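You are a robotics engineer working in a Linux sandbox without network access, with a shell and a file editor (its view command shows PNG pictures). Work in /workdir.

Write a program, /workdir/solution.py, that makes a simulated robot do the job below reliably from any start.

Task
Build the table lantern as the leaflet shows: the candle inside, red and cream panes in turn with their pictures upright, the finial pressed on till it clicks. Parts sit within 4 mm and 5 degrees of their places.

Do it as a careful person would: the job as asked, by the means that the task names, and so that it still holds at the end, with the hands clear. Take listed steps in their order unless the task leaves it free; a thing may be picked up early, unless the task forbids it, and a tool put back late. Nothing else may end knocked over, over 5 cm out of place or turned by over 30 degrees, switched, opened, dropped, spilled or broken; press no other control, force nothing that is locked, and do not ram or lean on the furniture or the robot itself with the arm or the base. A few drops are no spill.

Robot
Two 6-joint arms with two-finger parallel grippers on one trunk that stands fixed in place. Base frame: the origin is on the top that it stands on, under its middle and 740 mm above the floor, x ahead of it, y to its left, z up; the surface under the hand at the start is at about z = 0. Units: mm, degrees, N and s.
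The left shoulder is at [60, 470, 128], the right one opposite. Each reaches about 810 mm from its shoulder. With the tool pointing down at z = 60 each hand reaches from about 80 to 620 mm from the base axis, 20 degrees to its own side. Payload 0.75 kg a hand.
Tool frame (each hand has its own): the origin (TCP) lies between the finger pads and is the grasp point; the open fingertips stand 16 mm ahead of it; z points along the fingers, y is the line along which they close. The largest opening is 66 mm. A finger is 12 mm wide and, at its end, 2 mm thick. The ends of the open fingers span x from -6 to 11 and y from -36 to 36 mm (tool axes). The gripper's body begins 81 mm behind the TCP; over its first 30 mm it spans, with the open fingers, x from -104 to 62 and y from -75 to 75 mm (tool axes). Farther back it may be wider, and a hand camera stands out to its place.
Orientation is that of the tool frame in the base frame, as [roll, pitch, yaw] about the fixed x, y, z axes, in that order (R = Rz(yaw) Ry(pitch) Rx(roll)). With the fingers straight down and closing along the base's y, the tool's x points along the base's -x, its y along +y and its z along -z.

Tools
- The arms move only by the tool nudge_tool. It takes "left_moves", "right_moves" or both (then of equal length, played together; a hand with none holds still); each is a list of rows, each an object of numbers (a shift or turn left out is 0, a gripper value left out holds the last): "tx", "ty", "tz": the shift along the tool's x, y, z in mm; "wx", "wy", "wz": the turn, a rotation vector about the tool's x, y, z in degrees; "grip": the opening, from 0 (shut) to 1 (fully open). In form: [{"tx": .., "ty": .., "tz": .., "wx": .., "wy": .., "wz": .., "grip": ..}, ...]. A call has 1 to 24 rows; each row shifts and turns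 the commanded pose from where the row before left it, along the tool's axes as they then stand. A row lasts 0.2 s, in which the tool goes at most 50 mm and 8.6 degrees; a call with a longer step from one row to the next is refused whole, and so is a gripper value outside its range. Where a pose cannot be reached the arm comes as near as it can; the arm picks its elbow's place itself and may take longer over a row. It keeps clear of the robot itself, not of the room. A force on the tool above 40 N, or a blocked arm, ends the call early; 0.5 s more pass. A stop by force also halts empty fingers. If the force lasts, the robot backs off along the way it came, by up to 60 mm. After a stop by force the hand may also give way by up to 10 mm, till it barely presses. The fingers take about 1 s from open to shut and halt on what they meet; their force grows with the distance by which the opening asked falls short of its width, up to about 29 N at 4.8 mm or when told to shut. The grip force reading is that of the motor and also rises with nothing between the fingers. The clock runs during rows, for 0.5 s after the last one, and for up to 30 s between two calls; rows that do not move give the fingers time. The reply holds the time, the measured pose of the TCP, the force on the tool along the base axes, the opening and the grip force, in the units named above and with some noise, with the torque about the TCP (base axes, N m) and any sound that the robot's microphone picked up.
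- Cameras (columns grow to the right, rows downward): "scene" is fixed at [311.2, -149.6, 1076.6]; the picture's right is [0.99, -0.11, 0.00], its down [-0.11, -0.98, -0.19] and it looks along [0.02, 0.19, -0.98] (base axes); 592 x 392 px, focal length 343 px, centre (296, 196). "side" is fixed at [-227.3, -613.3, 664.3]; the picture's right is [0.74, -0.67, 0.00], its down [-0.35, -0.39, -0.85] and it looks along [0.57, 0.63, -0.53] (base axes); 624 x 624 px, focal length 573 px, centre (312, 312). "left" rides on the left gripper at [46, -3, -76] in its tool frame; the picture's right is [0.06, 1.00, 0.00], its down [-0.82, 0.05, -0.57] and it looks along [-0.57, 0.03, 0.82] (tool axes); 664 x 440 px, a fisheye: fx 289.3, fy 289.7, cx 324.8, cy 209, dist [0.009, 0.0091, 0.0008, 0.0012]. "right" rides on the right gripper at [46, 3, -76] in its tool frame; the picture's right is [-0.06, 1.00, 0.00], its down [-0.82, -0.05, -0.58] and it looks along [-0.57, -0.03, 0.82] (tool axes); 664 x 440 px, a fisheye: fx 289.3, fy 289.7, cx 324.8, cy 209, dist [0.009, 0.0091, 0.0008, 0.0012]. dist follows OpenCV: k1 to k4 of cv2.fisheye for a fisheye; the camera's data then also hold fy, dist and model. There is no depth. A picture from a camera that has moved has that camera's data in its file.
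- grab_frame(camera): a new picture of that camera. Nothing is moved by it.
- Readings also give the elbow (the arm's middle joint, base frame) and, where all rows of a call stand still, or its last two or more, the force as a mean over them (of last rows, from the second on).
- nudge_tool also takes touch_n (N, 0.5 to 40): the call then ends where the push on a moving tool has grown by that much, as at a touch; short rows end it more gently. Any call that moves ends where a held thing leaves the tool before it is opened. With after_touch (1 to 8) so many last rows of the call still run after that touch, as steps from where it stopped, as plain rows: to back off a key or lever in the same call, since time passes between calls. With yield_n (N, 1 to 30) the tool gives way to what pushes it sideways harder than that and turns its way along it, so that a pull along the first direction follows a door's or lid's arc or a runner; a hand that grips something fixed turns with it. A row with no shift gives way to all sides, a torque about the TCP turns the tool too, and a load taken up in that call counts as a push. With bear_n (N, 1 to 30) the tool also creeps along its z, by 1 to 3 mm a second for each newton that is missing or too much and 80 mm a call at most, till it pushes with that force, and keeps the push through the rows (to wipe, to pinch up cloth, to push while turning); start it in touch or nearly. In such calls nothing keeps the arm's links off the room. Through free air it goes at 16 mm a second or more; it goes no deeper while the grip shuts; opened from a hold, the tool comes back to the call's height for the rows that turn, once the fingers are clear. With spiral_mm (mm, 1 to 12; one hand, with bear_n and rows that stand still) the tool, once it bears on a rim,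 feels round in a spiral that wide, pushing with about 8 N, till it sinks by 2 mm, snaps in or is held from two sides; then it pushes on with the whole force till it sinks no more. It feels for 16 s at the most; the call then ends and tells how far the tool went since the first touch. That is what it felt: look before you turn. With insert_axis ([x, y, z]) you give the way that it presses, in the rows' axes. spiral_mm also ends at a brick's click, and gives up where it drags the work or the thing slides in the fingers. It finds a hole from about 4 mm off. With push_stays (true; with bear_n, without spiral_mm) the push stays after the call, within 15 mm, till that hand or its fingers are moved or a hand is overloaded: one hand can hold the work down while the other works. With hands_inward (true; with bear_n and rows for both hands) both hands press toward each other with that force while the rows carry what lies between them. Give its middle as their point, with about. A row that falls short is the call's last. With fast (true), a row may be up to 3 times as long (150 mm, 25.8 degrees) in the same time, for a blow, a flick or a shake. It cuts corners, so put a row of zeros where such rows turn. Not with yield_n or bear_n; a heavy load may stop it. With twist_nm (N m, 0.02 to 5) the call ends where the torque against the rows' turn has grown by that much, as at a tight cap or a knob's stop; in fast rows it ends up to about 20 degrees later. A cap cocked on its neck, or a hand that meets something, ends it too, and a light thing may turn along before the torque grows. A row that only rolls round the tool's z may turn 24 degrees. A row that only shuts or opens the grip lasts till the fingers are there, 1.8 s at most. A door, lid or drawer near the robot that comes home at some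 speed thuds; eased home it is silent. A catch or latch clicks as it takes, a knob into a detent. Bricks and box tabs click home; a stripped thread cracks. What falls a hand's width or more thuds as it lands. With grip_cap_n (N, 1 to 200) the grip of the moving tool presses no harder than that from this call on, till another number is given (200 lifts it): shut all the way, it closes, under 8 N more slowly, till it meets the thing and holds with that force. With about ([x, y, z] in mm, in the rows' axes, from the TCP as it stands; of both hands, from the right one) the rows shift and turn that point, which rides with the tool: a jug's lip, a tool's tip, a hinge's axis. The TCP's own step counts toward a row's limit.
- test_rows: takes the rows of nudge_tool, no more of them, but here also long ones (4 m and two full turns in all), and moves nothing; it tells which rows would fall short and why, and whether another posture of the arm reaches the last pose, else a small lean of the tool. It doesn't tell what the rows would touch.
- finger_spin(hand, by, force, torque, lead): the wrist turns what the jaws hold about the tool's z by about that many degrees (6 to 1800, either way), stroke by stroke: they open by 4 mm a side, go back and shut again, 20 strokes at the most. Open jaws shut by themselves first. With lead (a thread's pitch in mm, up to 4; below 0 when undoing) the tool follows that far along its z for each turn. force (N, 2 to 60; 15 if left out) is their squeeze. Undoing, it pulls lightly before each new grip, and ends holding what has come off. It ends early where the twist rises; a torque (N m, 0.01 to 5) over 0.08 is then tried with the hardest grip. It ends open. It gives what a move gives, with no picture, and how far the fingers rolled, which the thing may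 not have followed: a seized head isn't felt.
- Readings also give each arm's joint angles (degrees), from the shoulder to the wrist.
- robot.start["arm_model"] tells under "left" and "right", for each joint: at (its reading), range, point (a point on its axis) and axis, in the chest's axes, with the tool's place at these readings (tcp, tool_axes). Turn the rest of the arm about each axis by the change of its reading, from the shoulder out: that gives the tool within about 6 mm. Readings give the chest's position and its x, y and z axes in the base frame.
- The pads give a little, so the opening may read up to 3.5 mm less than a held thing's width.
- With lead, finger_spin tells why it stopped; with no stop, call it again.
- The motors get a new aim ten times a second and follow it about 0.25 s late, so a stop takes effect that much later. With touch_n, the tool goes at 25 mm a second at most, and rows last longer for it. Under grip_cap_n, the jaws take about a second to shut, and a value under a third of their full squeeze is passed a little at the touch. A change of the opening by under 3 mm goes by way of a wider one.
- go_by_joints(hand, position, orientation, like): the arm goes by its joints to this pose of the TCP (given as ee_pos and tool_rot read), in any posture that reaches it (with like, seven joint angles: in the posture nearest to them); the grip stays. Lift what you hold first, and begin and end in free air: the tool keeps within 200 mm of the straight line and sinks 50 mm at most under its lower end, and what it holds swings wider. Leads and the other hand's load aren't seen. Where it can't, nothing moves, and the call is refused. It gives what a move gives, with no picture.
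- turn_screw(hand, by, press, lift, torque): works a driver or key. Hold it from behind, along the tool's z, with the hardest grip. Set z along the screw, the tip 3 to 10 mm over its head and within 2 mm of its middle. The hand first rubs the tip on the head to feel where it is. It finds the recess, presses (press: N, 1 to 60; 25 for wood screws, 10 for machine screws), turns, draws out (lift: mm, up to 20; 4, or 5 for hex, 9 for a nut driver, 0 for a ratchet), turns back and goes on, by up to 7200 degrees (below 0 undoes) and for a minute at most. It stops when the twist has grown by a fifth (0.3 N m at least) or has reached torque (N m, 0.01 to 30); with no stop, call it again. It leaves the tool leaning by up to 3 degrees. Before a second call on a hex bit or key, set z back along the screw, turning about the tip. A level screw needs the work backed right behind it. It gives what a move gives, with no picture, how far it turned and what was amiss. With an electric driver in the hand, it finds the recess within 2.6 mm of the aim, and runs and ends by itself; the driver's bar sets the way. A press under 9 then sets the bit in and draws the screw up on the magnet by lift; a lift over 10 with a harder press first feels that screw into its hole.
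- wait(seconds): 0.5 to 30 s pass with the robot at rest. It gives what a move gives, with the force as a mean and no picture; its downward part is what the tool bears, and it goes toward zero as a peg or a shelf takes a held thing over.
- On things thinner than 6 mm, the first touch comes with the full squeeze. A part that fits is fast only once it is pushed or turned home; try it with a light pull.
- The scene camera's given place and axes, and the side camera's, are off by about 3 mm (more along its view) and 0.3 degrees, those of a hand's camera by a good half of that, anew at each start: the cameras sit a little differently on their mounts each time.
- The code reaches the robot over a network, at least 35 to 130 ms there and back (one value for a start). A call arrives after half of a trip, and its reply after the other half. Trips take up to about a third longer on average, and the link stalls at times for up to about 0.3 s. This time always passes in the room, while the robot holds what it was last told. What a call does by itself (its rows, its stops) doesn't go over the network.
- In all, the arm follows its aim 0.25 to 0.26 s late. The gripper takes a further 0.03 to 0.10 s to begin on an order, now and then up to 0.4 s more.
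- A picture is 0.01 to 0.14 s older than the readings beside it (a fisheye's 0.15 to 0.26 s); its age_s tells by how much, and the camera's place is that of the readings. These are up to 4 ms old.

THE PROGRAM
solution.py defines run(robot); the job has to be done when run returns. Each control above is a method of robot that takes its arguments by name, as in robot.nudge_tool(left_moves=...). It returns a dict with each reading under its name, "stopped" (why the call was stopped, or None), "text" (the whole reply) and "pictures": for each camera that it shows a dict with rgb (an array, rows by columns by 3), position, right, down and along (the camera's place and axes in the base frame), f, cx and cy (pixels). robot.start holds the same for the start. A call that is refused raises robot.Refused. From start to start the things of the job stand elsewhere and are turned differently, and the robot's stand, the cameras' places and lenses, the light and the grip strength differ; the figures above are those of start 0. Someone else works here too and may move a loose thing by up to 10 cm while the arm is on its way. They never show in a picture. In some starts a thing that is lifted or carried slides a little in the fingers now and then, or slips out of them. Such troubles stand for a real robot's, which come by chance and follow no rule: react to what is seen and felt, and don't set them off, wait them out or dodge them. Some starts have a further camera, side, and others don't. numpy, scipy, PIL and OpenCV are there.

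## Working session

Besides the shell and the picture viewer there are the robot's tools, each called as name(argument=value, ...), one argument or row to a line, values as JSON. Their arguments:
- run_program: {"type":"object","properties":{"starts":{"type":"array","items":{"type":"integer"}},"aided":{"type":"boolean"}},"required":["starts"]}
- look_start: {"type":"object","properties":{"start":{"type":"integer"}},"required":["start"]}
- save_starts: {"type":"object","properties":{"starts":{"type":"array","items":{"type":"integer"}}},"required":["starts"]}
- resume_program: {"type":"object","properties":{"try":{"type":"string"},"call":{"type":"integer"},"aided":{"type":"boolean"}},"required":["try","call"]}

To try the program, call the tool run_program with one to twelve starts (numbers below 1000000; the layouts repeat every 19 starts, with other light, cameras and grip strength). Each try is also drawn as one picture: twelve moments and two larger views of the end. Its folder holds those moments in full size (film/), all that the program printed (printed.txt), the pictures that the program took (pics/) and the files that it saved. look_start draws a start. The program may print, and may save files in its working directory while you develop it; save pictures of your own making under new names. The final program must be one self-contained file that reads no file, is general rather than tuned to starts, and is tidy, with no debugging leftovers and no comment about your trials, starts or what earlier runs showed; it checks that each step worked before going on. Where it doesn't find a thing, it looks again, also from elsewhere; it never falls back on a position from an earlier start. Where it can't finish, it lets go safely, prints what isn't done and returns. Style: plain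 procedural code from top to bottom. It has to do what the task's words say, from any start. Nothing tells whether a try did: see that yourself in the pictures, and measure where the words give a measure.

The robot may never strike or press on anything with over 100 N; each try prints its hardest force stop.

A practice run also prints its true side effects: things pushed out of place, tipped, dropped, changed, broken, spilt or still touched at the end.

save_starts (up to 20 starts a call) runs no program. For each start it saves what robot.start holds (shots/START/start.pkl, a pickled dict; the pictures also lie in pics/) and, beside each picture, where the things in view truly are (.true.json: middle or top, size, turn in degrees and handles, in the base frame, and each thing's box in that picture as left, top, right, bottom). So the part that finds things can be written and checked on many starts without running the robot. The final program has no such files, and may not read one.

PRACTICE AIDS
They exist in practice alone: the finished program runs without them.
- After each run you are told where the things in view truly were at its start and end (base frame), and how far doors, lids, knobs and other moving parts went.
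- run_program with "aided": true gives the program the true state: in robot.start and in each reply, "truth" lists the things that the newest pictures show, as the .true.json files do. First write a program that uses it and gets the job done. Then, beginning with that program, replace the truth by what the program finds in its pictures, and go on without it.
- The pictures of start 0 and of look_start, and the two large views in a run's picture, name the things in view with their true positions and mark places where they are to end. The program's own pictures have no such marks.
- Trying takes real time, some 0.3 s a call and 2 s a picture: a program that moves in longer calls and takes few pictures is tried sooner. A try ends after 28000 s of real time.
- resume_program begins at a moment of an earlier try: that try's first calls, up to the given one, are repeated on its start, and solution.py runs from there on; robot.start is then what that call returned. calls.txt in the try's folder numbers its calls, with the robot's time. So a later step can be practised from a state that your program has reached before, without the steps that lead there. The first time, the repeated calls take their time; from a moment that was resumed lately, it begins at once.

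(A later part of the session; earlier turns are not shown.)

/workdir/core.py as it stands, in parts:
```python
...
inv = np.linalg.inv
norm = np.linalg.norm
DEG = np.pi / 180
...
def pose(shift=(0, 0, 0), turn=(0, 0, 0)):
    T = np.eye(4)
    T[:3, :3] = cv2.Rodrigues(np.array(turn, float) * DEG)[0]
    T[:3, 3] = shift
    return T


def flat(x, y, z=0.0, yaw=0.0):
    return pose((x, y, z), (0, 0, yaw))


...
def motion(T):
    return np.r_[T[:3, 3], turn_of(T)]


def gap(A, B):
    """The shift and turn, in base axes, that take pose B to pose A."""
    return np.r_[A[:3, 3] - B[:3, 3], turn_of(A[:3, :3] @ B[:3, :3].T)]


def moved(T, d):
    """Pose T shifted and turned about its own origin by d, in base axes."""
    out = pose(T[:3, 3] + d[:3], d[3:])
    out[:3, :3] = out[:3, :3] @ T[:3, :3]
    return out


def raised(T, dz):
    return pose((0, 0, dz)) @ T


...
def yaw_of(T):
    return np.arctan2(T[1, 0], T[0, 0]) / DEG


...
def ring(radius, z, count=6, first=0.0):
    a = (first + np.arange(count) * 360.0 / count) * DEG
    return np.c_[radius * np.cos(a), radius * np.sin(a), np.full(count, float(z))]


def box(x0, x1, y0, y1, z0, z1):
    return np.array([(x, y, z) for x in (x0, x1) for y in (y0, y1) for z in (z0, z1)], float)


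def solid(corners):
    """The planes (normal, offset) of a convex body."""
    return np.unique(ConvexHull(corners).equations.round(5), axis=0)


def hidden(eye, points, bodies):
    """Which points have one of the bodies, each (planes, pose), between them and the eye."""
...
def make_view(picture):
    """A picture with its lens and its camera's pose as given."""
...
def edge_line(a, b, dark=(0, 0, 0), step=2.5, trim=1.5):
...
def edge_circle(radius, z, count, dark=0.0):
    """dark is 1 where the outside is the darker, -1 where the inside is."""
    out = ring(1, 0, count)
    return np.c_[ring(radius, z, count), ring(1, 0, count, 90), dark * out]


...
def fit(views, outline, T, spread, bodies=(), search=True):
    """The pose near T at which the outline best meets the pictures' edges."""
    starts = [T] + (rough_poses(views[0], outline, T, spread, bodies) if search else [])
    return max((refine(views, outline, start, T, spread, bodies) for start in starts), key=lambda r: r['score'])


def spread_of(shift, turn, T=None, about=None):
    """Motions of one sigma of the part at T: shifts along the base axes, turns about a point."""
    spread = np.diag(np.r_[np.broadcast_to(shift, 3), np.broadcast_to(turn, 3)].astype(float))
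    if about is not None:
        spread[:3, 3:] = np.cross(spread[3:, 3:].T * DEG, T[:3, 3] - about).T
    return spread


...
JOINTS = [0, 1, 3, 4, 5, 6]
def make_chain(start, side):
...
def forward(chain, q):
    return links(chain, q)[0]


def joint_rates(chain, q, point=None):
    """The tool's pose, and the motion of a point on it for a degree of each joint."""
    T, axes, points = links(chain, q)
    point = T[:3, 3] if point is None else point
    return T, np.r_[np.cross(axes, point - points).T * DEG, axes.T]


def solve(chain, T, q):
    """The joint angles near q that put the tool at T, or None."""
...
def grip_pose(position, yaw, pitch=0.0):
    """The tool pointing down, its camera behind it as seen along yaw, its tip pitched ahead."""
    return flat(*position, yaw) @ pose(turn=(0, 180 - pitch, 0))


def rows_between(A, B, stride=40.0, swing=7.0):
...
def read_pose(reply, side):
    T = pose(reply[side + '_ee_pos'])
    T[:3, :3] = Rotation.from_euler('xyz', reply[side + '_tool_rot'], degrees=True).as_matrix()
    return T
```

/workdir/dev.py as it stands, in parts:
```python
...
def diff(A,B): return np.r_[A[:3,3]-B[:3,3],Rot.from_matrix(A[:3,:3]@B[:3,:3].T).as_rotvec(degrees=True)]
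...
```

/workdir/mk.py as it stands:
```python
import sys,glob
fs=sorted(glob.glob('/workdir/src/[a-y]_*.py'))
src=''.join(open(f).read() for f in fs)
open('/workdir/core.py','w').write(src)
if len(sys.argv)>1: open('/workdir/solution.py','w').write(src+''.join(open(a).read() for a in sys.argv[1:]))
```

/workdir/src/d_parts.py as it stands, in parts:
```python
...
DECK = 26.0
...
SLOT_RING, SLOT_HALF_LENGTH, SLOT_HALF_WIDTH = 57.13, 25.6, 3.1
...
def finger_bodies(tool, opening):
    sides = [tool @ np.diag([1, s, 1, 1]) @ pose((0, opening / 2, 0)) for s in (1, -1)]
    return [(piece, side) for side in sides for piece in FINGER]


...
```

View /workdir/v/a.png

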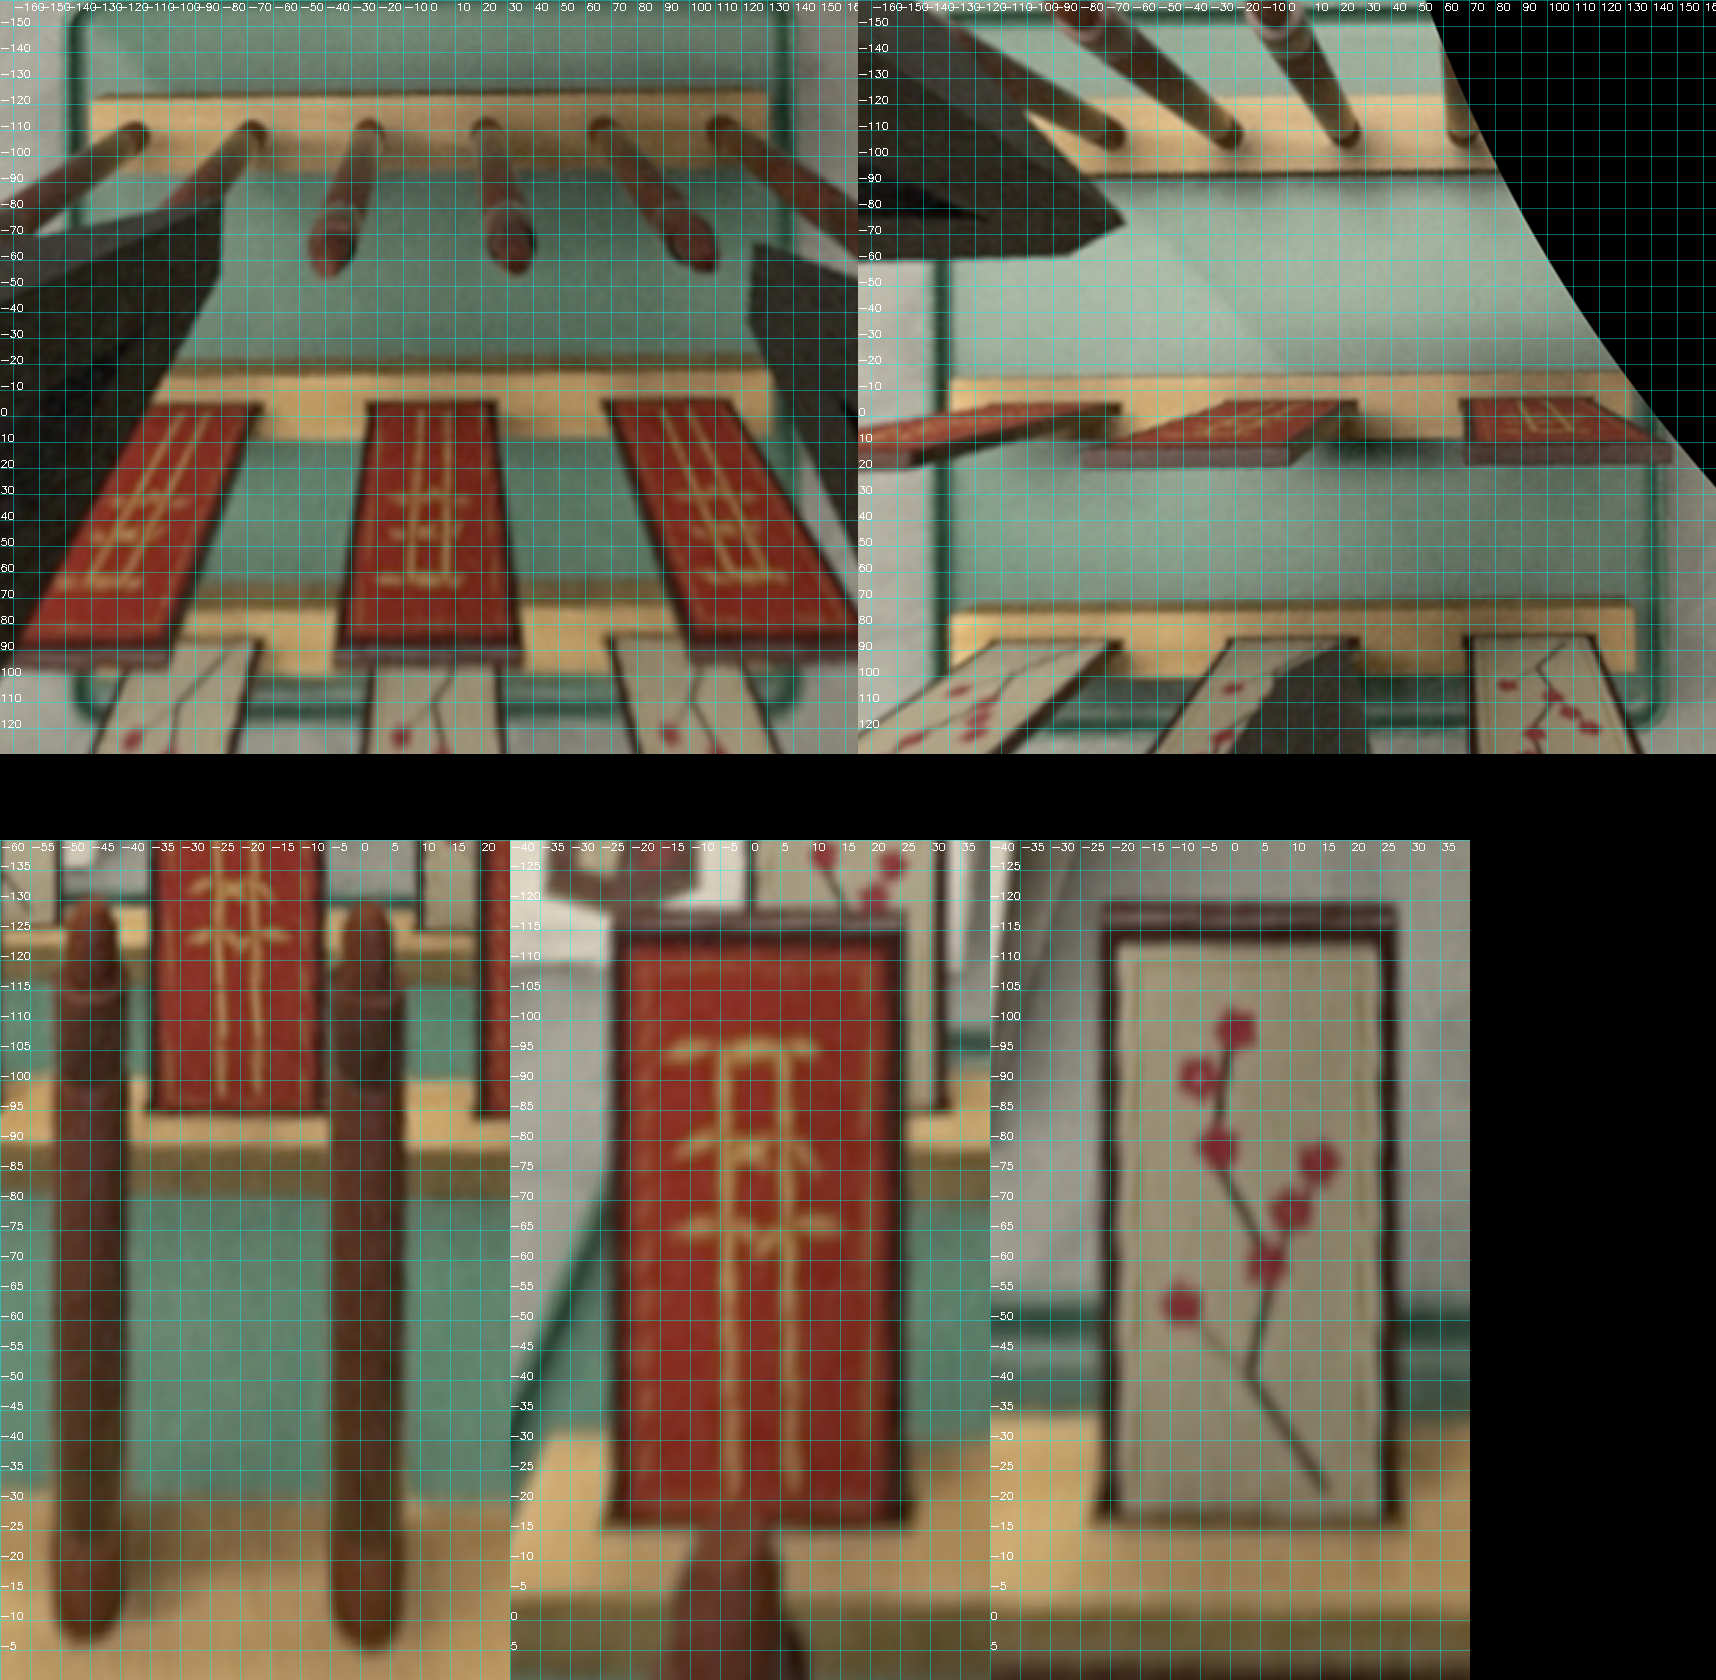

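```bash
cd /workdir; cat >> src/d_parts.py <<'E'
def turned_part(profile, creases=(), dark=0.0, step=2.0):
    """Outline and bodies of a round part with this profile of (radius, height), from the foot up."""
    profile = np.array([(0, profile[0][1])] + list(profile) + [(0, profile[-1][1])], float)
    runs = np.diff(profile, axis=0)
    normals = np.c_[runs[:, 1], -runs[:, 0]] / norm(runs, axis=1)[:, None]
    bodies = [(solid(np.r_[ring(max(r0 - 0.2, 0.1), z0 + 0.1, 20), ring(max(r1 - 0.2, 0.1), z1 - 0.1, 20)]), np.eye(4))
              for (r0, z0), (r1, z1) in zip(profile, profile[1:]) if z1 - z0 > 0.5]

    def outline(eye):
        edges = []
        bearing, distance = np.arctan2(eye[1], eye[0]), np.hypot(eye[0], eye[1]) + 1e-6
        for k in range(1, len(runs)):
            (r, z), (nr, nz) = profile[k], normals[k]
            if normals[k - 1, 0] * nz - normals[k - 1, 1] * nr > 0.05 and r > 2:
                circle = edge_circle(r, z, int(max(16, 7 * r / step)))
                out = np.cross(circle[:, 3:6], (0, 0, 1))
                facing = [((eye - circle[:, :3]) * (n[0] * out + (0, 0, n[1]))).sum(1) > 0 for n in normals[k - 1:k + 1]]
                rim = facing[0] != facing[1]
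                circle[rim, 6:9] = dark * (normals[k - 1, 0] * out[rim] + (0, 0, normals[k - 1, 1])
                                           + nr * out[rim] + (0, 0, nz))
                edges.append(circle[rim | (facing[0] & facing[1] & (z in creases))])
            cosine = (r * nr + (z - eye[2]) * nz) / (distance * max(nr, 1e-6))
            if abs(cosine) < 1 and norm(runs[k]) > 3:
                for a in bearing + np.arccos(cosine) * np.array([1, -1]):
                    out = np.array([np.cos(a), np.sin(a), 0])
                    edges.append(edge_line(r * out + (0, 0, z), profile[k + 1, 0] * out + (0, 0, profile[k + 1, 1]),
                                           dark * out, 1.5 * step, 1.0))
        edges = np.concatenate(edges)
        return edges[~hidden(eye, edges[:, :3], bodies)]

    hull = solid(np.concatenate([ring(r + 1.5, z + s, 8) for r, z in profile for s in (-1.5, 1.5)]))
    return outline, hull


def box_edges(corners, step):
    """The twelve edges of a box, each with the normals of the two faces that meet there."""
    middle, edges = corners.mean(0), []
    for i, a in enumerate(corners):
        for axis, bit in enumerate((4, 2, 1)):
            if not i & bit:
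                faces = np.delete(np.diag(np.sign(a - middle)), axis, 0)
                edges.append((edge_line(a, corners[i | bit], -faces.sum(0), step, 1.0), faces))
    return edges


PANE_HEIGHT, PANE_HALF_WIDTH, PANE_HALF_THICKNESS, PANE_FRAME = 113.0, 25.0, 2.5, 2.0
PANE_CORNERS = box(-PANE_HALF_THICKNESS, PANE_HALF_THICKNESS, -PANE_HALF_WIDTH, PANE_HALF_WIDTH, 0, PANE_HEIGHT)
PANE_EDGES = box_edges(PANE_CORNERS, 2.0)
PANE_BODY = solid(box(-4, 4, -26.5, 26.5, -1.5, PANE_HEIGHT + 1.5))


def pane_outline(eye):
    edges = [line for line, faces in PANE_EDGES if ((faces @ (eye - line[0, :3])) > 0).sum() == 1]
    x, y = np.sign(eye[0]) * PANE_HALF_THICKNESS, PANE_HALF_WIDTH - PANE_FRAME
    if abs(eye[0]) > 0.08 * norm(eye):
        edges += [edge_line((x, s * y, PANE_FRAME), (x, s * y, PANE_HEIGHT - PANE_FRAME), (0, s, 0), 3.0) for s in (1, -1)]
    return np.concatenate(edges)


POST_HEIGHT, PEG = 124.0, 12.0
post_outline, POST_BODY = turned_part(
    [(2.5, 0), (4.3, 3), (4.3, PEG), (6.5, PEG), (6.5, 28), (6, 28), (6, 96), (6.5, 96), (6.5, POST_HEIGHT - PEG),
     (4.3, POST_HEIGHT - PEG), (4.3, POST_HEIGHT - 3), (2.5, POST_HEIGHT)], dark=-1.0, step=1.2)
candle_outline, CANDLE_BODY = turned_part(
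    [(19, 0), (19, 57), (2, 57), (3.7, 63), (0.6, 75)], creases=(57,))
finial_outline, FINIAL_BODY = turned_part(
    [(12, 0), (12.3, 15), (5, 20), (8.5, 27.5), (0.6, 39)], step=1.2)

BAR_TOP, BAR_HALF_LENGTH = 19.0, 132.0
BARS = [(-105.0, 14.5), (0.0, 12.5), (90.0, 12.5)]
BAR_EDGES = [edge for x, half in BARS
             for edge in box_edges(box(x - half, x + half, -BAR_HALF_LENGTH, BAR_HALF_LENGTH, 5, BAR_TOP), 4.0)]
BAR_BODIES = [solid(box(x - half + 0.5, x + half - 0.5, -131, 131, 4, BAR_TOP - 0.3)) for x, half in BARS]


def rack_outline(eye):
    edges = []
    for line, faces in BAR_EDGES:
        if faces[1, 2] > 0:
            side = faces[0] @ (eye - line[0, :3]) / norm(eye - line[:, :3], axis=1) ** 2
            edges.append(np.c_[line[:, :6], np.outer(side > 0, faces[0])][(side < 0) | (side > 6e-4)])
    return np.concatenate(edges)


E
cat > src/f_arm.py <<'E'
# ---------------------------------------------------------------- where the hands truly are
# The joints' readings, the arms' feet and the hand cameras' mounts are all a little off. These
# errors are estimated together with the places of the large things, from every picture of them.

SIDES = ('left', 'right')
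ERRORS = {'left': slice(0, 18), 'right': slice(18, 36), 'plinth': slice(36, 39), 'rack': slice(39, 42), 'roof': slice(42, 45)}
ARM_DOUBT = [1.0, 0.7, 0.7, 2.2, 2.2, 2.5] + [1.3] * 3 + [0.2] * 3 + [1.5] * 3 + [0.3] * 3


def make_world(robot):
    world = dict(robot=robot, reply=robot.start, x=np.zeros(45), level={'plinth': 0.0, 'rack': 0.0, 'roof': 0.0},
                 P=np.diag(np.array(ARM_DOUBT * 2 + [100.0] * 9) ** 2))
    for side in SIDES:
        tool = read_pose(robot.start, side)
        world[side] = dict(chain=make_chain(robot.start, side), aim=tool, held=None,
                           camera=inv(tool) @ make_view(robot.start['pictures'][side])['T'],
                           lag=np.array([[-0.2, -1.0, -0.45, -0.6, -0.3, -0.2], [0.2, 0.1, 0.45, 0.6, 0.3, 0.2]]))
    take_reply(world, robot.start)
    return world


def take_reply(world, reply):
    world['reply'] = reply
    for side in SIDES:
        arm, tool = world[side], read_pose(reply, side)
        angles = np.array(reply[side + '_joint angles'], float)[JOINTS]
        exact = solve(arm['chain'], tool, angles)
        arm['q'] = exact if exact is not None and np.abs(exact - angles).max() < 1.5 else angles
        arm['opening'] = reply[side + '_width']


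def foot_error(world, side, x):
    foot = pose(world[side]['chain']['points'][0])
    return foot @ pose(x[12:15], x[15:18]) @ inv(foot)


def tool_pose(world, side, q=None, x=None):
    x = (world['x'] if x is None else x)[ERRORS[side]]
    q = world[side]['q'] if q is None else q
    return foot_error(world, side, x) @ forward(world[side]['chain'], q + x[:6])


def camera_mount(world, side, x=None):
    x = (world['x'] if x is None else x)[ERRORS[side]]
    return world[side]['camera'] @ pose(x[6:9], x[9:12])


def joints_for(world, side, T, near):
    """The joint readings at which the tool truly stands at T, or None."""
    x = world['x'][ERRORS[side]]
    q = solve(world[side]['chain'], inv(foot_error(world, side, x)) @ T, near + x[:6])
    return None if q is None else q - x[:6]


def thing_pose(world, name, x=None):
    a, b, yaw = (world['x'] if x is None else x)[ERRORS[name]]
    return flat(a, b, world['level'][name], yaw)


def set_thing(world, name, T, shift, turn):
    k = ERRORS[name]
    world['x'][k] = T[0, 3], T[1, 3], yaw_of(T)
    world['P'][k, :] = world['P'][:, k] = 0
    world['P'][k, k] = np.diag([shift, shift, turn]) ** 2


def loosen(world, name, shift, turn):
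    """Allows for a thing having been nudged."""
    world['P'][ERRORS[name], ERRORS[name]] += np.diag([shift, shift, turn]) ** 2


def error_rates(world, view, point, x, name=None):
    """How a thing at the point seems to move in a hand's picture with each of the errors."""
    side = view['side']
    rates = np.zeros((6, len(x)))
    camera = tool_pose(world, side, view['q'], x) @ camera_mount(world, side, x)
    foot = pose(world[side]['chain']['points'][0])
    rigid = [np.block([[T[:3, :3], np.cross(T[:3, :3].T * DEG, point - T[:3, 3]).T], [np.zeros((3, 3)), T[:3, :3]]])
             for T in (camera, foot)]
    rates[:, ERRORS[side]] = -np.hstack([joint_rates(world[side]['chain'], view['q'] + x[ERRORS[side]][:6], point)[1]] + rigid)
    if name:
        rates[[0, 1, 5], np.arange(len(x))[ERRORS[name]]] = 1
    return rates


def unexplained(view, T):
    slack = spread_of(0.5, 0.25, T, view['T'][:3, 3])
    return slack @ slack.T + np.diag([0.1] * 3 + [0.1] * 3) ** 2


def doubt(world, view, T, name=None, extra=np.zeros((6, 6))):
    """One-sigma motions by which a thing may seem out of its expected place T in a hand's picture."""
    rates = error_rates(world, view, T[:3, 3], world['x'], name)
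    return np.linalg.cholesky(rates @ world['P'] @ rates.T + unexplained(view, T) + extra @ extra.T)


def learn(world, view, name, found):
    """Takes in that a hand's picture showed the named thing as found."""
    side, x = view['side'], world['x']
    in_camera = inv(view['T']) @ found['T']
    noise = 2 * found['spread'] @ found['spread'].T + unexplained(view, found['T'])
    for _ in range(3):
        seen = tool_pose(world, side, view['q'], x) @ camera_mount(world, side, x) @ in_camera
        rates = error_rates(world, view, seen[:3, 3], x, name)
        gain = world['P'] @ rates.T @ inv(rates @ world['P'] @ rates.T + noise)
        x = world['x'] + gain @ (gap(seen, thing_pose(world, name, x)) + rates @ (x - world['x']))
    P = world['P'] - gain @ rates @ world['P']
    world['x'], world['P'] = x, (P + P.T) / 2
    aim_view(world, view)
    found['T'] = view['T'] @ in_camera


def aim_view(world, view):
    view['tool'] = tool_pose(world, view['side'], view['q'])
    view['T'] = view['tool'] @ camera_mount(world, view['side'])
    view['blocks'] = finger_bodies(view['tool'], view['opening'])


def hand_view(world, side):
    """A picture from a hand's camera once the arm has come to rest."""
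    take_reply(world, world['robot'].wait(seconds=0.5))
    view = make_view(world['robot'].grab_frame(camera=side)['pictures'][side])
    view.update(side=side, q=world[side]['q'].copy(), opening=world[side]['opening'])
    aim_view(world, view)
    return view


# ---------------------------------------------------------------- moving
# A joint stays stuck till its aim is some way off, and then trails it by that much. arm['lag'] holds
# this lag for moving backwards and forwards; it is added to every aim and learned anew from each move.

def send(world, side, aims, still=0, **options):
    """Plays the aims (poses in the terms of the readings). False if the robot stopped early."""
    arm, rows = world[side], []
    for aim in aims:
        rows += rows_between(arm['aim'], aim, 48.0, 8.4)
        arm['aim'] = aim
    rows += [dict(tx=0.0)] * still
    for k in range(0, len(rows), 24):
        reply = world['robot'].nudge_tool(**{side + '_moves': rows[k:k + 24]}, **options)
        take_reply(world, reply)
        if reply['stopped']:
            arm['aim'] = read_pose(reply, side)
            return False
    return True


def set_grip(world, side, opening, still=1, **options):
    rows = [dict(grip=float(np.clip(opening / 66.0, 0, 1)))] + [dict(tx=0.0)] * still
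    take_reply(world, world['robot'].nudge_tool(**{side + '_moves': rows}, **options))


def drive(world, side, path, still=0, learning=True):
    """Moves the joints through the readings in path, with their lag made good."""
    arm = world[side]
    path = np.array([arm['q']] + list(path))
    way, turning_point, aims = np.zeros(6), path[0].copy(), []
    for q in path[1:]:
        change = q - turning_point
        moving = (np.abs(change) > 0.02) | (change * way > 0)
        way = np.where(moving, np.sign(change), way)
        turning_point = np.where(moving, q, turning_point)
        aim = turning_point + arm['lag'].mean(0) + way * (arm['lag'][1] - arm['lag'][0]) / 2
        aims.append(forward(arm['chain'], aim))
    done = send(world, side, aims, still)
    if done and learning:
        for j in np.flatnonzero(way):
            k, seen = int(way[j] > 0), aim[j] - arm['q'][j]
            stuck = way[j] * (arm['q'][j] - path[0, j]) < 0.03 and abs(path[-1, j] - path[0, j]) < 1
            change = np.clip(seen - arm['lag'][k, j], -1, 1)
            arm['lag'][k, j] += change * (1.0 if stuck else 0.6)
        arm['lag'] = arm['lag'].mean(0) + np.outer([-1, 1], np.clip(np.diff(arm['lag'], axis=0)[0] / 2, 0.08, LAG_LIMIT))
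    return done


LAG_LIMIT = np.array([0.5, 1.4, 1.0, 1.0, 0.7, 0.5])


def line_path(world, side, poses, stride=30.0, swing=6.0, start=None):
    """Joint readings along straight lines through the poses, or None if one is out of reach."""
    q = world[side]['q'] if start is None else start
    here, path = tool_pose(world, side, q), []
    for T in poses:
        d = gap(T, here)
        count = int(max(1, np.ceil(norm(d[:3]) / stride), np.ceil(norm(d[3:]) / swing)))
        for k in range(count):
            q = joints_for(world, side, moved(here, d * (k + 1) / count), q)
            if q is None:
                return None
            path.append(q)
        here = T
    return path


E
cat > /tmp/exp.py <<'E'
import pickle
np.set_printoptions(precision=2,suppress=True,linewidth=200)
LOG=[]
def truth(r,name,near=None):
    t=[a for a in r['truth'] if a['name']==name] if isinstance(r['truth'],list) else None
    if near is not None: t.sort(key=lambda a:norm(np.array(a['centre'][:2])-near[:2]))
    return t[0]
def go(w,h,T,tol=3.0,stride=30,n=6):
    drive(w,h,line_path(w,h,[T],stride),1)
    for k in range(n):
        e=gap(T,tool_pose(w,h))
        if norm(e[:3])<tol: break
        drive(w,h,line_path(w,h,[T]))
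    print('go',h,T[:3,3],k,gap(tool_pose(w,h),T),w['reply']['stopped'],w['reply'][h+'_contact_force'])
def see(w,h,names,tag=''):
    v=hand_view(w,h);out={}
    for name in names:
        T=thing_pose(w,name)
        f=fit([v],{'plinth':plinth_outline,'rack':rack_outline}[name],T,1.5*doubt(w,v,T,name),w['bodies'])
        g=gap(f['T'],T)
        if f['share']>.6 and f['count']>60: learn(w,v,name,f)
        print(' see',name,'%.2f %d'%(f['share'],f['count']),g,w['x'][ERRORS[name]],w['x'][ERRORS[h]][:9])
        out[name]=f
    LOG.append(dict(tag=tag,v={k:a for k,a in v.items() if k not in('light','ridges','rgb')},rgb=v['rgb'].astype(np.uint8),out=out))
    return v,out
def run(robot):
    try: run2(robot)
    finally: pickle.dump(LOG,open('log.pkl','wb'))
def run2(robot):
    w=make_world(robot);print(type(robot.start['truth']))
    set_thing(w,'plinth',flat(184,33,0,-25),4,1);set_thing(w,'rack',flat(346,310,0,0),4,1)
    K=flat(346,310,0,0)
    w['bodies']=[(PANE_BODY,K@flat(x,y,5)) for x in(0,90) for y in(-90,0,90)]+[(POST_BODY,K@flat(-105,y,7)) for y in np.arange(6)*45-112.5]
    h='left'
    for a in [((300,330,230),0),((300,250,210),-60),((230,130,220),-70),((200,60,170),0,-10),((200,80,170),50),((180,70,170),-120,10)]:
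        go(w,h,grip_pose(*a),5);see(w,h,['plinth','rack'],'cal')
    go(w,h,grip_pose((200,100,240),-30),10)
    G=grip_pose((346,220,160),0,20);go(w,h,G,2);v,o=see(w,h,['rack'],'over')
    pane=o['rack']['T']@flat(0,-90,5)
    f=fit([v],pane_outline,pane,spread_of([1,1,.5],[.5,1,.5]),[(b,o['rack']['T']) for b in BAR_BODIES]);print('pane',f['share'],f['count'],gap(f['T'],pane));LOG[-1]['out']['pane']=f
    pane=f['T'];grasp=grip_pose((0,0,103),0,20)
    go(w,h,pane@raised(grasp,35),1.5);go(w,h,pane@grasp,1.0,10)
    v,o=see(w,h,['rack'],'at')
    set_grip(w,h,0,3);print('width',w[h]['opening'],w['reply'][h+'_finger_force'])
    v,o=see(w,h,['rack'],'gripped')
    inhand=inv(v['tool'])@pane
    go(w,h,raised(pane@grasp,30),3,8)
    go(w,h,raised(pane@grasp,140),5)
    def held(tag,names=[]):
        nonlocal inhand
        v,o=see(w,h,names,tag);T=v['tool']@inhand
        f=fit([v],pane_outline,T,spread_of(1.5,2,T,v['tool'][:3,3]));LOG[-1]['out']['pane']=f
        new=inv(v['tool'])@f['T'];print(' held %.2f %d'%(f['share'],f['count']),motion(inv(inhand)@new),motion(new@grasp),np.sqrt((f['spread']**2).sum(1)));inhand=new
        return o
    held('held')
    go(w,h,grip_pose((330,20,240),-40,20),5);held('held')
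    go(w,h,grip_pose((330,0,170),-60,20),5);held('held')
    go(w,'right',grip_pose((330,-250,200),0,0),10);go(w,'right',grip_pose((340,-90,70),80,55),10);see(w,'right',[],'obs')
    go(w,'right',grip_pose((330,-250,200),50,20),10)
    for k in (4,):
        slot=flat(0,0,DECK,30+60*k)@flat(SLOT_RING,0)
        P=thing_pose(w,'plinth');print('slot yaw',yaw_of(P@slot))
        go(w,h,grip_pose((250,0,200),-80,20),5)
        for dz in (30,8,4):
            go(w,h,raised(P@slot,dz)@inv(inhand),1.0,15);w['bodies']=[(PANE_BODY,tool_pose(w,h)@inhand)];P=held('slot',['plinth'])['plinth']['T']
        for dz in (2,0,-2,-4,-6,-8,-10,-12,-14,-16,-18):
            drive(w,h,line_path(w,h,[raised(P@slot,dz)@inv(inhand)]),0,learning=dz>0)
            print(dz,motion(inv(P@slot)@tool_pose(w,h)@inhand),w['reply'][h+'_contact_force'])
        held('in',['plinth'])
        set_grip(w,h,66,2);go(w,h,raised(tool_pose(w,h),60),5,10);see(w,h,['plinth'],'after')
    print(w[h]['lag'])
E
python3 mk.py /tmp/exp.py
```

```text
(no output)
```

run_program(
  starts=[14],
  aided=true,
)

```text
start 14: the program ran to its end; ended at 95 s after 81 calls; force stops 0; side effects: none; picture: runs/005_start14/film.png
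truly, at the start (base frame, mm): lantern plinth middle [184.0, 33.0, 13.0], turned -25.0 degrees; battery candle middle [143.0, -148.0, 38.0], turned 14.0 degrees; lantern post middle [241.0, 422.0, 69.0], turned -90.0 degrees; red pane middle [346.0, 400.0, 62.0], turned -90.0 degrees; lantern post middle [241.0, 377.0, 69.0], turned -90.0 degrees; cream pane middle [436.0, 400.0, 62.0], turned -90.0 degrees; lantern post middle [241.0, 332.0, 69.0], turned -90.0 degrees; red pane middle [346.0, 310.0, 62.0], turned -90.0 degrees; lantern post middle [241.0, 287.0, 69.0], turned -90.0 degrees; cream pane middle [436.0, 310.0, 62.0], turned -90.0 degrees; lantern post middle [241.0, 242.0, 69.0], turned -90.0 degrees; red pane middle [346.0, 220.0, 62.0], turned -90.0 degrees; lantern post middle [241.0, 197.0, 69.0], turned -90.0 degrees; cream pane middle [436.0, 220.0, 62.0], turned -90.0 degrees; lantern roof middle [373.0, -230.0, 41.0], turned -90.0 degrees; brass finial middle [388.0, 76.0, 20.0], turned 88.0 degrees
truly, at the end (base frame, mm): lantern plinth middle [184.0, 33.0, 13.0], turned -25.0 degrees; battery candle middle [143.0, -148.0, 38.0], turned 14.0 degrees; lantern post middle [241.0, 422.0, 69.0], turned -90.0 degrees; red pane middle [346.0, 400.0, 62.0], turned -90.0 degrees; lantern post middle [241.0, 377.0, 69.0], turned -90.0 degrees; cream pane middle [436.0, 400.0, 62.0], turned -90.0 degrees; lantern post middle [241.0, 332.0, 69.0], turned -90.0 degrees; red pane middle [346.0, 310.0, 62.0], turned -90.0 degrees; lantern post middle [241.0, 287.0, 69.0], turned -90.0 degrees; cream pane middle [436.0, 310.0, 62.0], turned -90.0 degrees; lantern post middle [241.0, 242.0, 69.0], turned -90.0 degrees; red pane middle [160.0, -17.0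, 67.0], turned 155.0 degrees; lantern post middle [241.0, 197.0, 69.0], turned -90.0 degrees; cream pane middle [436.0, 220.0, 62.0], turned -90.0 degrees; lantern roof middle [373.0, -230.0, 41.0], turned -90.0 degrees; brass finial middle [388.0, 76.0, 20.0], turned 88.0 degrees
[ 330. -250.  200.] 0 [-1.7  -1.8  -0.8  -0.33 -0.09  0.1 ] None [1.4, 0.7, -5.0]
slot yaw -114.87597829606955
go left [250.   0. 200.] 1 [-0.05 -0.26 -2.13  0.41  0.04  0.11] None [4.5, -11.1, 2.2]
go left [157.6  -19.88 160.21] 2 [ 0.43 -0.22  0.75 -0.04 -0.09 -0.24] None [1.2, -3.0, -2.5]
 see plinth 1.00 101 [-0.79 -0.95  0.82 -0.22  0.07 -0.13] [181.58  32.3  -24.87] [-0.45  0.52 -0.54 -0.92  3.26 -3.36  0.26 -0.82 -1.71]
 held 0.68 207 [-0.3  -0.01  0.11  0.01  0.02 -0.05] [ 0.99 -0.17  0.8   0.18  0.46  0.  ] [0.11 0.12 0.16 0.13 0.12 0.38]
go left [157.02 -20.32 138.83] 2 [-0.13 -0.37 -0.1  -0.02 -0.04  0.06] None [0.3, -1.1, -1.0]
 see plinth 1.00 87 [-0.79 -0.55  0.46 -0.13  0.06 -0.04] [181.51  32.28 -24.87] [-0.48  0.54 -0.52 -0.89  3.24 -3.39  0.28 -0.84 -1.84]
 held 0.57 208 [ 0.19  0.02  0.28  0.01 -0.35  0.05] [ 1.3  -0.16  0.39  0.16  0.11 -0.04] [0.15 0.25 0.21 0.25 0.14 0.51]
go left [156.75 -20.72 134.25] 1 [ 0.72  0.21 -0.64  0.3  -0.09  0.02] None [2.1, -6.2, -1.9]
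 see plinth 1.00 85 [-0.6  -0.51  0.5  -0.14  0.03 -0.08] [181.48  32.26 -24.87] [-0.49  0.56 -0.51 -0.87  3.23 -3.4   0.29 -0.86 -1.93]
 held 0.65 208 [-0.75 -0.04 -0.36 -0.07  0.67 -0.18] [ 1.   -0.08  0.89  0.29  0.78  0.1 ] [0.12 0.14 0.17 0.16 0.14 0.41]
2 [ 0.12 -0.45  0.95 -0.2  -0.05 -0.07] [2.8, -11.2, -0.2]
0 [-0.99 -0.43 -1.32 -0.12  0.16 -0.04] [1.0, -3.5, 1.8]
-2 [-0.84 -0.14 -1.44 -0.02  0.17  0.11] [1.1, -2.4, 7.5]
-4 [ 0.24 -0.58 -3.48  0.17 -0.02  0.07] [1.2, -3.7, 4.2]
-6 [ 0.27 -0.63 -5.48  0.16 -0.03 -0.03] [1.1, -2.2, 3.7]
-8 [ 0.47 -0.81 -7.47  0.15 -0.04 -0.14] [0.2, -2.3, 3.8]
-10 [ 0.02 -0.76 -9.65  0.14  0.06 -0.15] [0.9, -2.7, 3.9]
-12 [  0.11  -0.74 -11.36   0.14  -0.05  -0.06] [2.2, -5.1, 4.2]
-14 [ -0.2   -0.66 -12.74   0.05   0.04   0.  ] [-0.7, 1.5, 2.2]
-16 [  0.24  -0.67 -16.39   0.24  -0.15   0.17] [1.0, -3.3, 3.6]
-18 [  0.14  -0.65 -17.37   0.23  -0.05   0.07] [-3.0, 8.6, 0.2]
 see plinth 1.00 109 [-0.57 -0.26  0.22 -0.1  -0.04 -0.01] [181.43  32.28 -24.87] [-0.51  0.56 -0.5  -0.85  3.22 -3.41  0.32 -0.87 -1.98]
 held 0.56 209 [ 0.63  0.08  0.37  0.03 -0.65 -0.16] [ 1.36 -0.05  0.36  0.31  0.13  0.27] [0.17 0.22 0.19 0.22 0.15 0.47]
go left [156.01 -20.02 172.85] 0 [ 0.46  1.17  2.32  0.05 -0.28  0.05] None [0.7, -1.4, -3.4]
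 see plinth 1.00 60 [-0.   -0.22  0.42 -0.09 -0.01 -0.01] [181.43  32.28 -24.87] [-0.51  0.56 -0.5  -0.85  3.22 -3.41  0.32 -0.87 -1.98]
[[-0.18 -1.68 -0.48  0.71 -0.29 -0.3 ]
 [ 0.05 -0.22  0.41  1.05 -0.13 -0.14]]
```

```bash
cd /workdir; ls; ls runs; wc -l src/*.py; cat src/a_geom.py src/b_cam.py
```

```text
cal.py
core.py
dev.py
dv.py
lib0.py
mk.py
mont.py
pics
runs
shots
solution.py
src
start0
v
002_start1
003_start14
004_start14
005_start14
  104 src/a_geom.py
   68 src/b_cam.py
  174 src/c_fit.py
  145 src/d_parts.py
   71 src/e_kin.py
  194 src/f_arm.py
  756 total
"""Builds the table lantern: candle, red panes, cream panes, posts, roof, finial.

Poses are 4 x 4 matrices in mm; small motions are 6-vectors of a shift (mm) and a
rotation vector (degrees). A part's own frame has its origin in the middle of its foot.
"""
import cv2
import numpy as np
from scipy import ndimage
from scipy.spatial import ConvexHull
from scipy.spatial.transform import Rotation

inv = np.linalg.inv
norm = np.linalg.norm
DEG = np.pi / 180


# ---------------------------------------------------------------- poses

def pose(shift=(0, 0, 0), turn=(0, 0, 0)):
    T = np.eye(4)
    T[:3, :3] = cv2.Rodrigues(np.array(turn, float) * DEG)[0]
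    T[:3, 3] = shift
    return T


def flat(x, y, z=0.0, yaw=0.0):
    return pose((x, y, z), (0, 0, yaw))


def from_axes(axes, origin):
    u, _, v = np.linalg.svd(np.array(axes, float).T)
    T = pose(origin)
    T[:3, :3] = u @ v
    return T


def turn_of(R):
    return Rotation.from_matrix(R[:3, :3]).as_rotvec(degrees=True)


def motion(T):
    return np.r_[T[:3, 3], turn_of(T)]


def gap(A, B):
    """The shift and turn, in base axes, that take pose B to pose A."""
    return np.r_[A[:3, 3] - B[:3, 3], turn_of(A[:3, :3] @ B[:3, :3].T)]


def moved(T, d):
    """Pose T shifted and turned about its own origin by d, in base axes."""
    out = pose(T[:3, 3] + d[:3], d[3:])
    out[:3, :3] = out[:3, :3] @ T[:3, :3]
    return out


def raised(T, dz):
    return pose((0, 0, dz)) @ T


def apply(T, points):
    return np.asarray(points, float) @ T[:3, :3].T + T[:3, 3]


def yaw_of(T):
    return np.arctan2(T[1, 0], T[0, 0]) / DEG


def lean_of(T):
    return np.arccos(np.clip(T[2, 2], -1, 1)) / DEG


def wrap(angle, period=360.0):
    return (angle + period / 2) % period - period / 2


def ring(radius, z, count=6, first=0.0):
    a = (first + np.arange(count) * 360.0 / count) * DEG
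    return np.c_[radius * np.cos(a), radius * np.sin(a), np.full(count, float(z))]


def box(x0, x1, y0, y1, z0, z1):
    return np.array([(x, y, z) for x in (x0, x1) for y in (y0, y1) for z in (z0, z1)], float)


def solid(corners):
    """The planes (normal, offset) of a convex body."""
    return np.unique(ConvexHull(corners).equations.round(5), axis=0)


def hidden(eye, points, bodies):
    """Which points have one of the bodies, each (planes, pose), between them and the eye."""
    out = np.zeros(len(points), bool)
    for planes, T in bodies:
        planes = planes @ inv(T)
        start = planes[:, :3] @ eye + planes[:, 3]
        rate = (points - eye) @ planes[:, :3].T
        t = -start / np.where(np.abs(rate) < 1e-9, 1e-9, rate)
        enter = np.where(rate < 0, t, 0).max(1)
        leave = np.where(rate >= 0, t, 1).min(1)
        out |= (enter < leave) & (enter < 1)
    return out


# ---------------------------------------------------------------- cameras

GAMMA = 2.2


def make_view(picture):
    """A picture with its lens and its camera's pose as given."""
    light = cv2.GaussianBlur((np.asarray(picture['rgb'], np.float32) / 255) ** GAMMA, (0, 0), 0.6)
    view = dict(T=from_axes([picture['right'], picture['down'], picture['along']], picture['position']),
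                f=np.array([picture['f'], picture.get('fy', picture['f'])], float),
                centre=np.array([picture['cx'], picture['cy']], float),
                fisheye=picture.get('model') == 'fisheye', dist=np.array(picture.get('dist', [0.0] * 4), float),
                light=light, rgb=255 * light ** (1 / GAMMA), blocks=[])
    return view


def bent(view, angle):
    k, a2 = view['dist'], angle * angle
    return 1 + a2 * (k[0] + a2 * (k[1] + a2 * (k[2] + a2 * k[3])))


def project(view, points):
    X = (points - view['T'][:3, 3]) @ view['T'][:3, :3]
    if view['fisheye']:
        r = np.hypot(X[..., 0], X[..., 1]) + 1e-9
        angle = np.arctan2(r, X[..., 2])
        scale = angle * bent(view, angle) / r
    else:
        scale = 1 / np.maximum(X[..., 2], 1e-3)
    return X[..., :2] * scale[..., None] * view['f'] + view['centre']


def rays(view, pixels):
    xy = (np.asarray(pixels, float) - view['centre']) / view['f']
    r = norm(xy, axis=-1) + 1e-9
    angle = r if view['fisheye'] else np.arctan(r)
    if view['fisheye']:
        for _ in range(6):
            angle = r / bent(view, angle)
    d = np.concatenate([xy * (np.sin(angle) / r)[..., None], np.cos(angle)[..., None]], -1)
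    return d @ view['T'][:3, :3].T


def on_level(view, pixels, z):
    d = rays(view, pixels)
    return view['T'][:3, 3] + d * ((z - view['T'][2, 3]) / np.minimum(d[..., 2], -1e-3))[..., None]


def in_picture(view, pixels, margin=4):
    rows, columns = view['rgb'].shape[:2]
    inside = ((pixels > margin) & (pixels < (columns - 1 - margin, rows - 1 - margin))).all(-1)
    if view['fisheye']:
        inside &= norm(pixels - view['centre'], axis=-1) < 0.49 * columns - margin
    return inside


def in_sight(view, points, bodies=()):
    return in_picture(view, project(view, points)) & ~hidden(view['T'][:3, 3], points, view['blocks'] + list(bodies))


def sample(image, pixels):
    shape = pixels.shape[:-1]
    grid = pixels.reshape(-1, 2).astype(np.float32)
    grid = np.concatenate([grid, np.zeros((-len(grid) % 1000 or 1000, 2), np.float32)]).reshape(-1, 1000, 2)
    values = cv2.remap(image, grid, None, cv2.INTER_LINEAR, borderMode=cv2.BORDER_REPLICATE)
    return values.reshape((-1,) + image.shape[2:])[:int(np.prod(shape))].reshape(shape + image.shape[2:])
```

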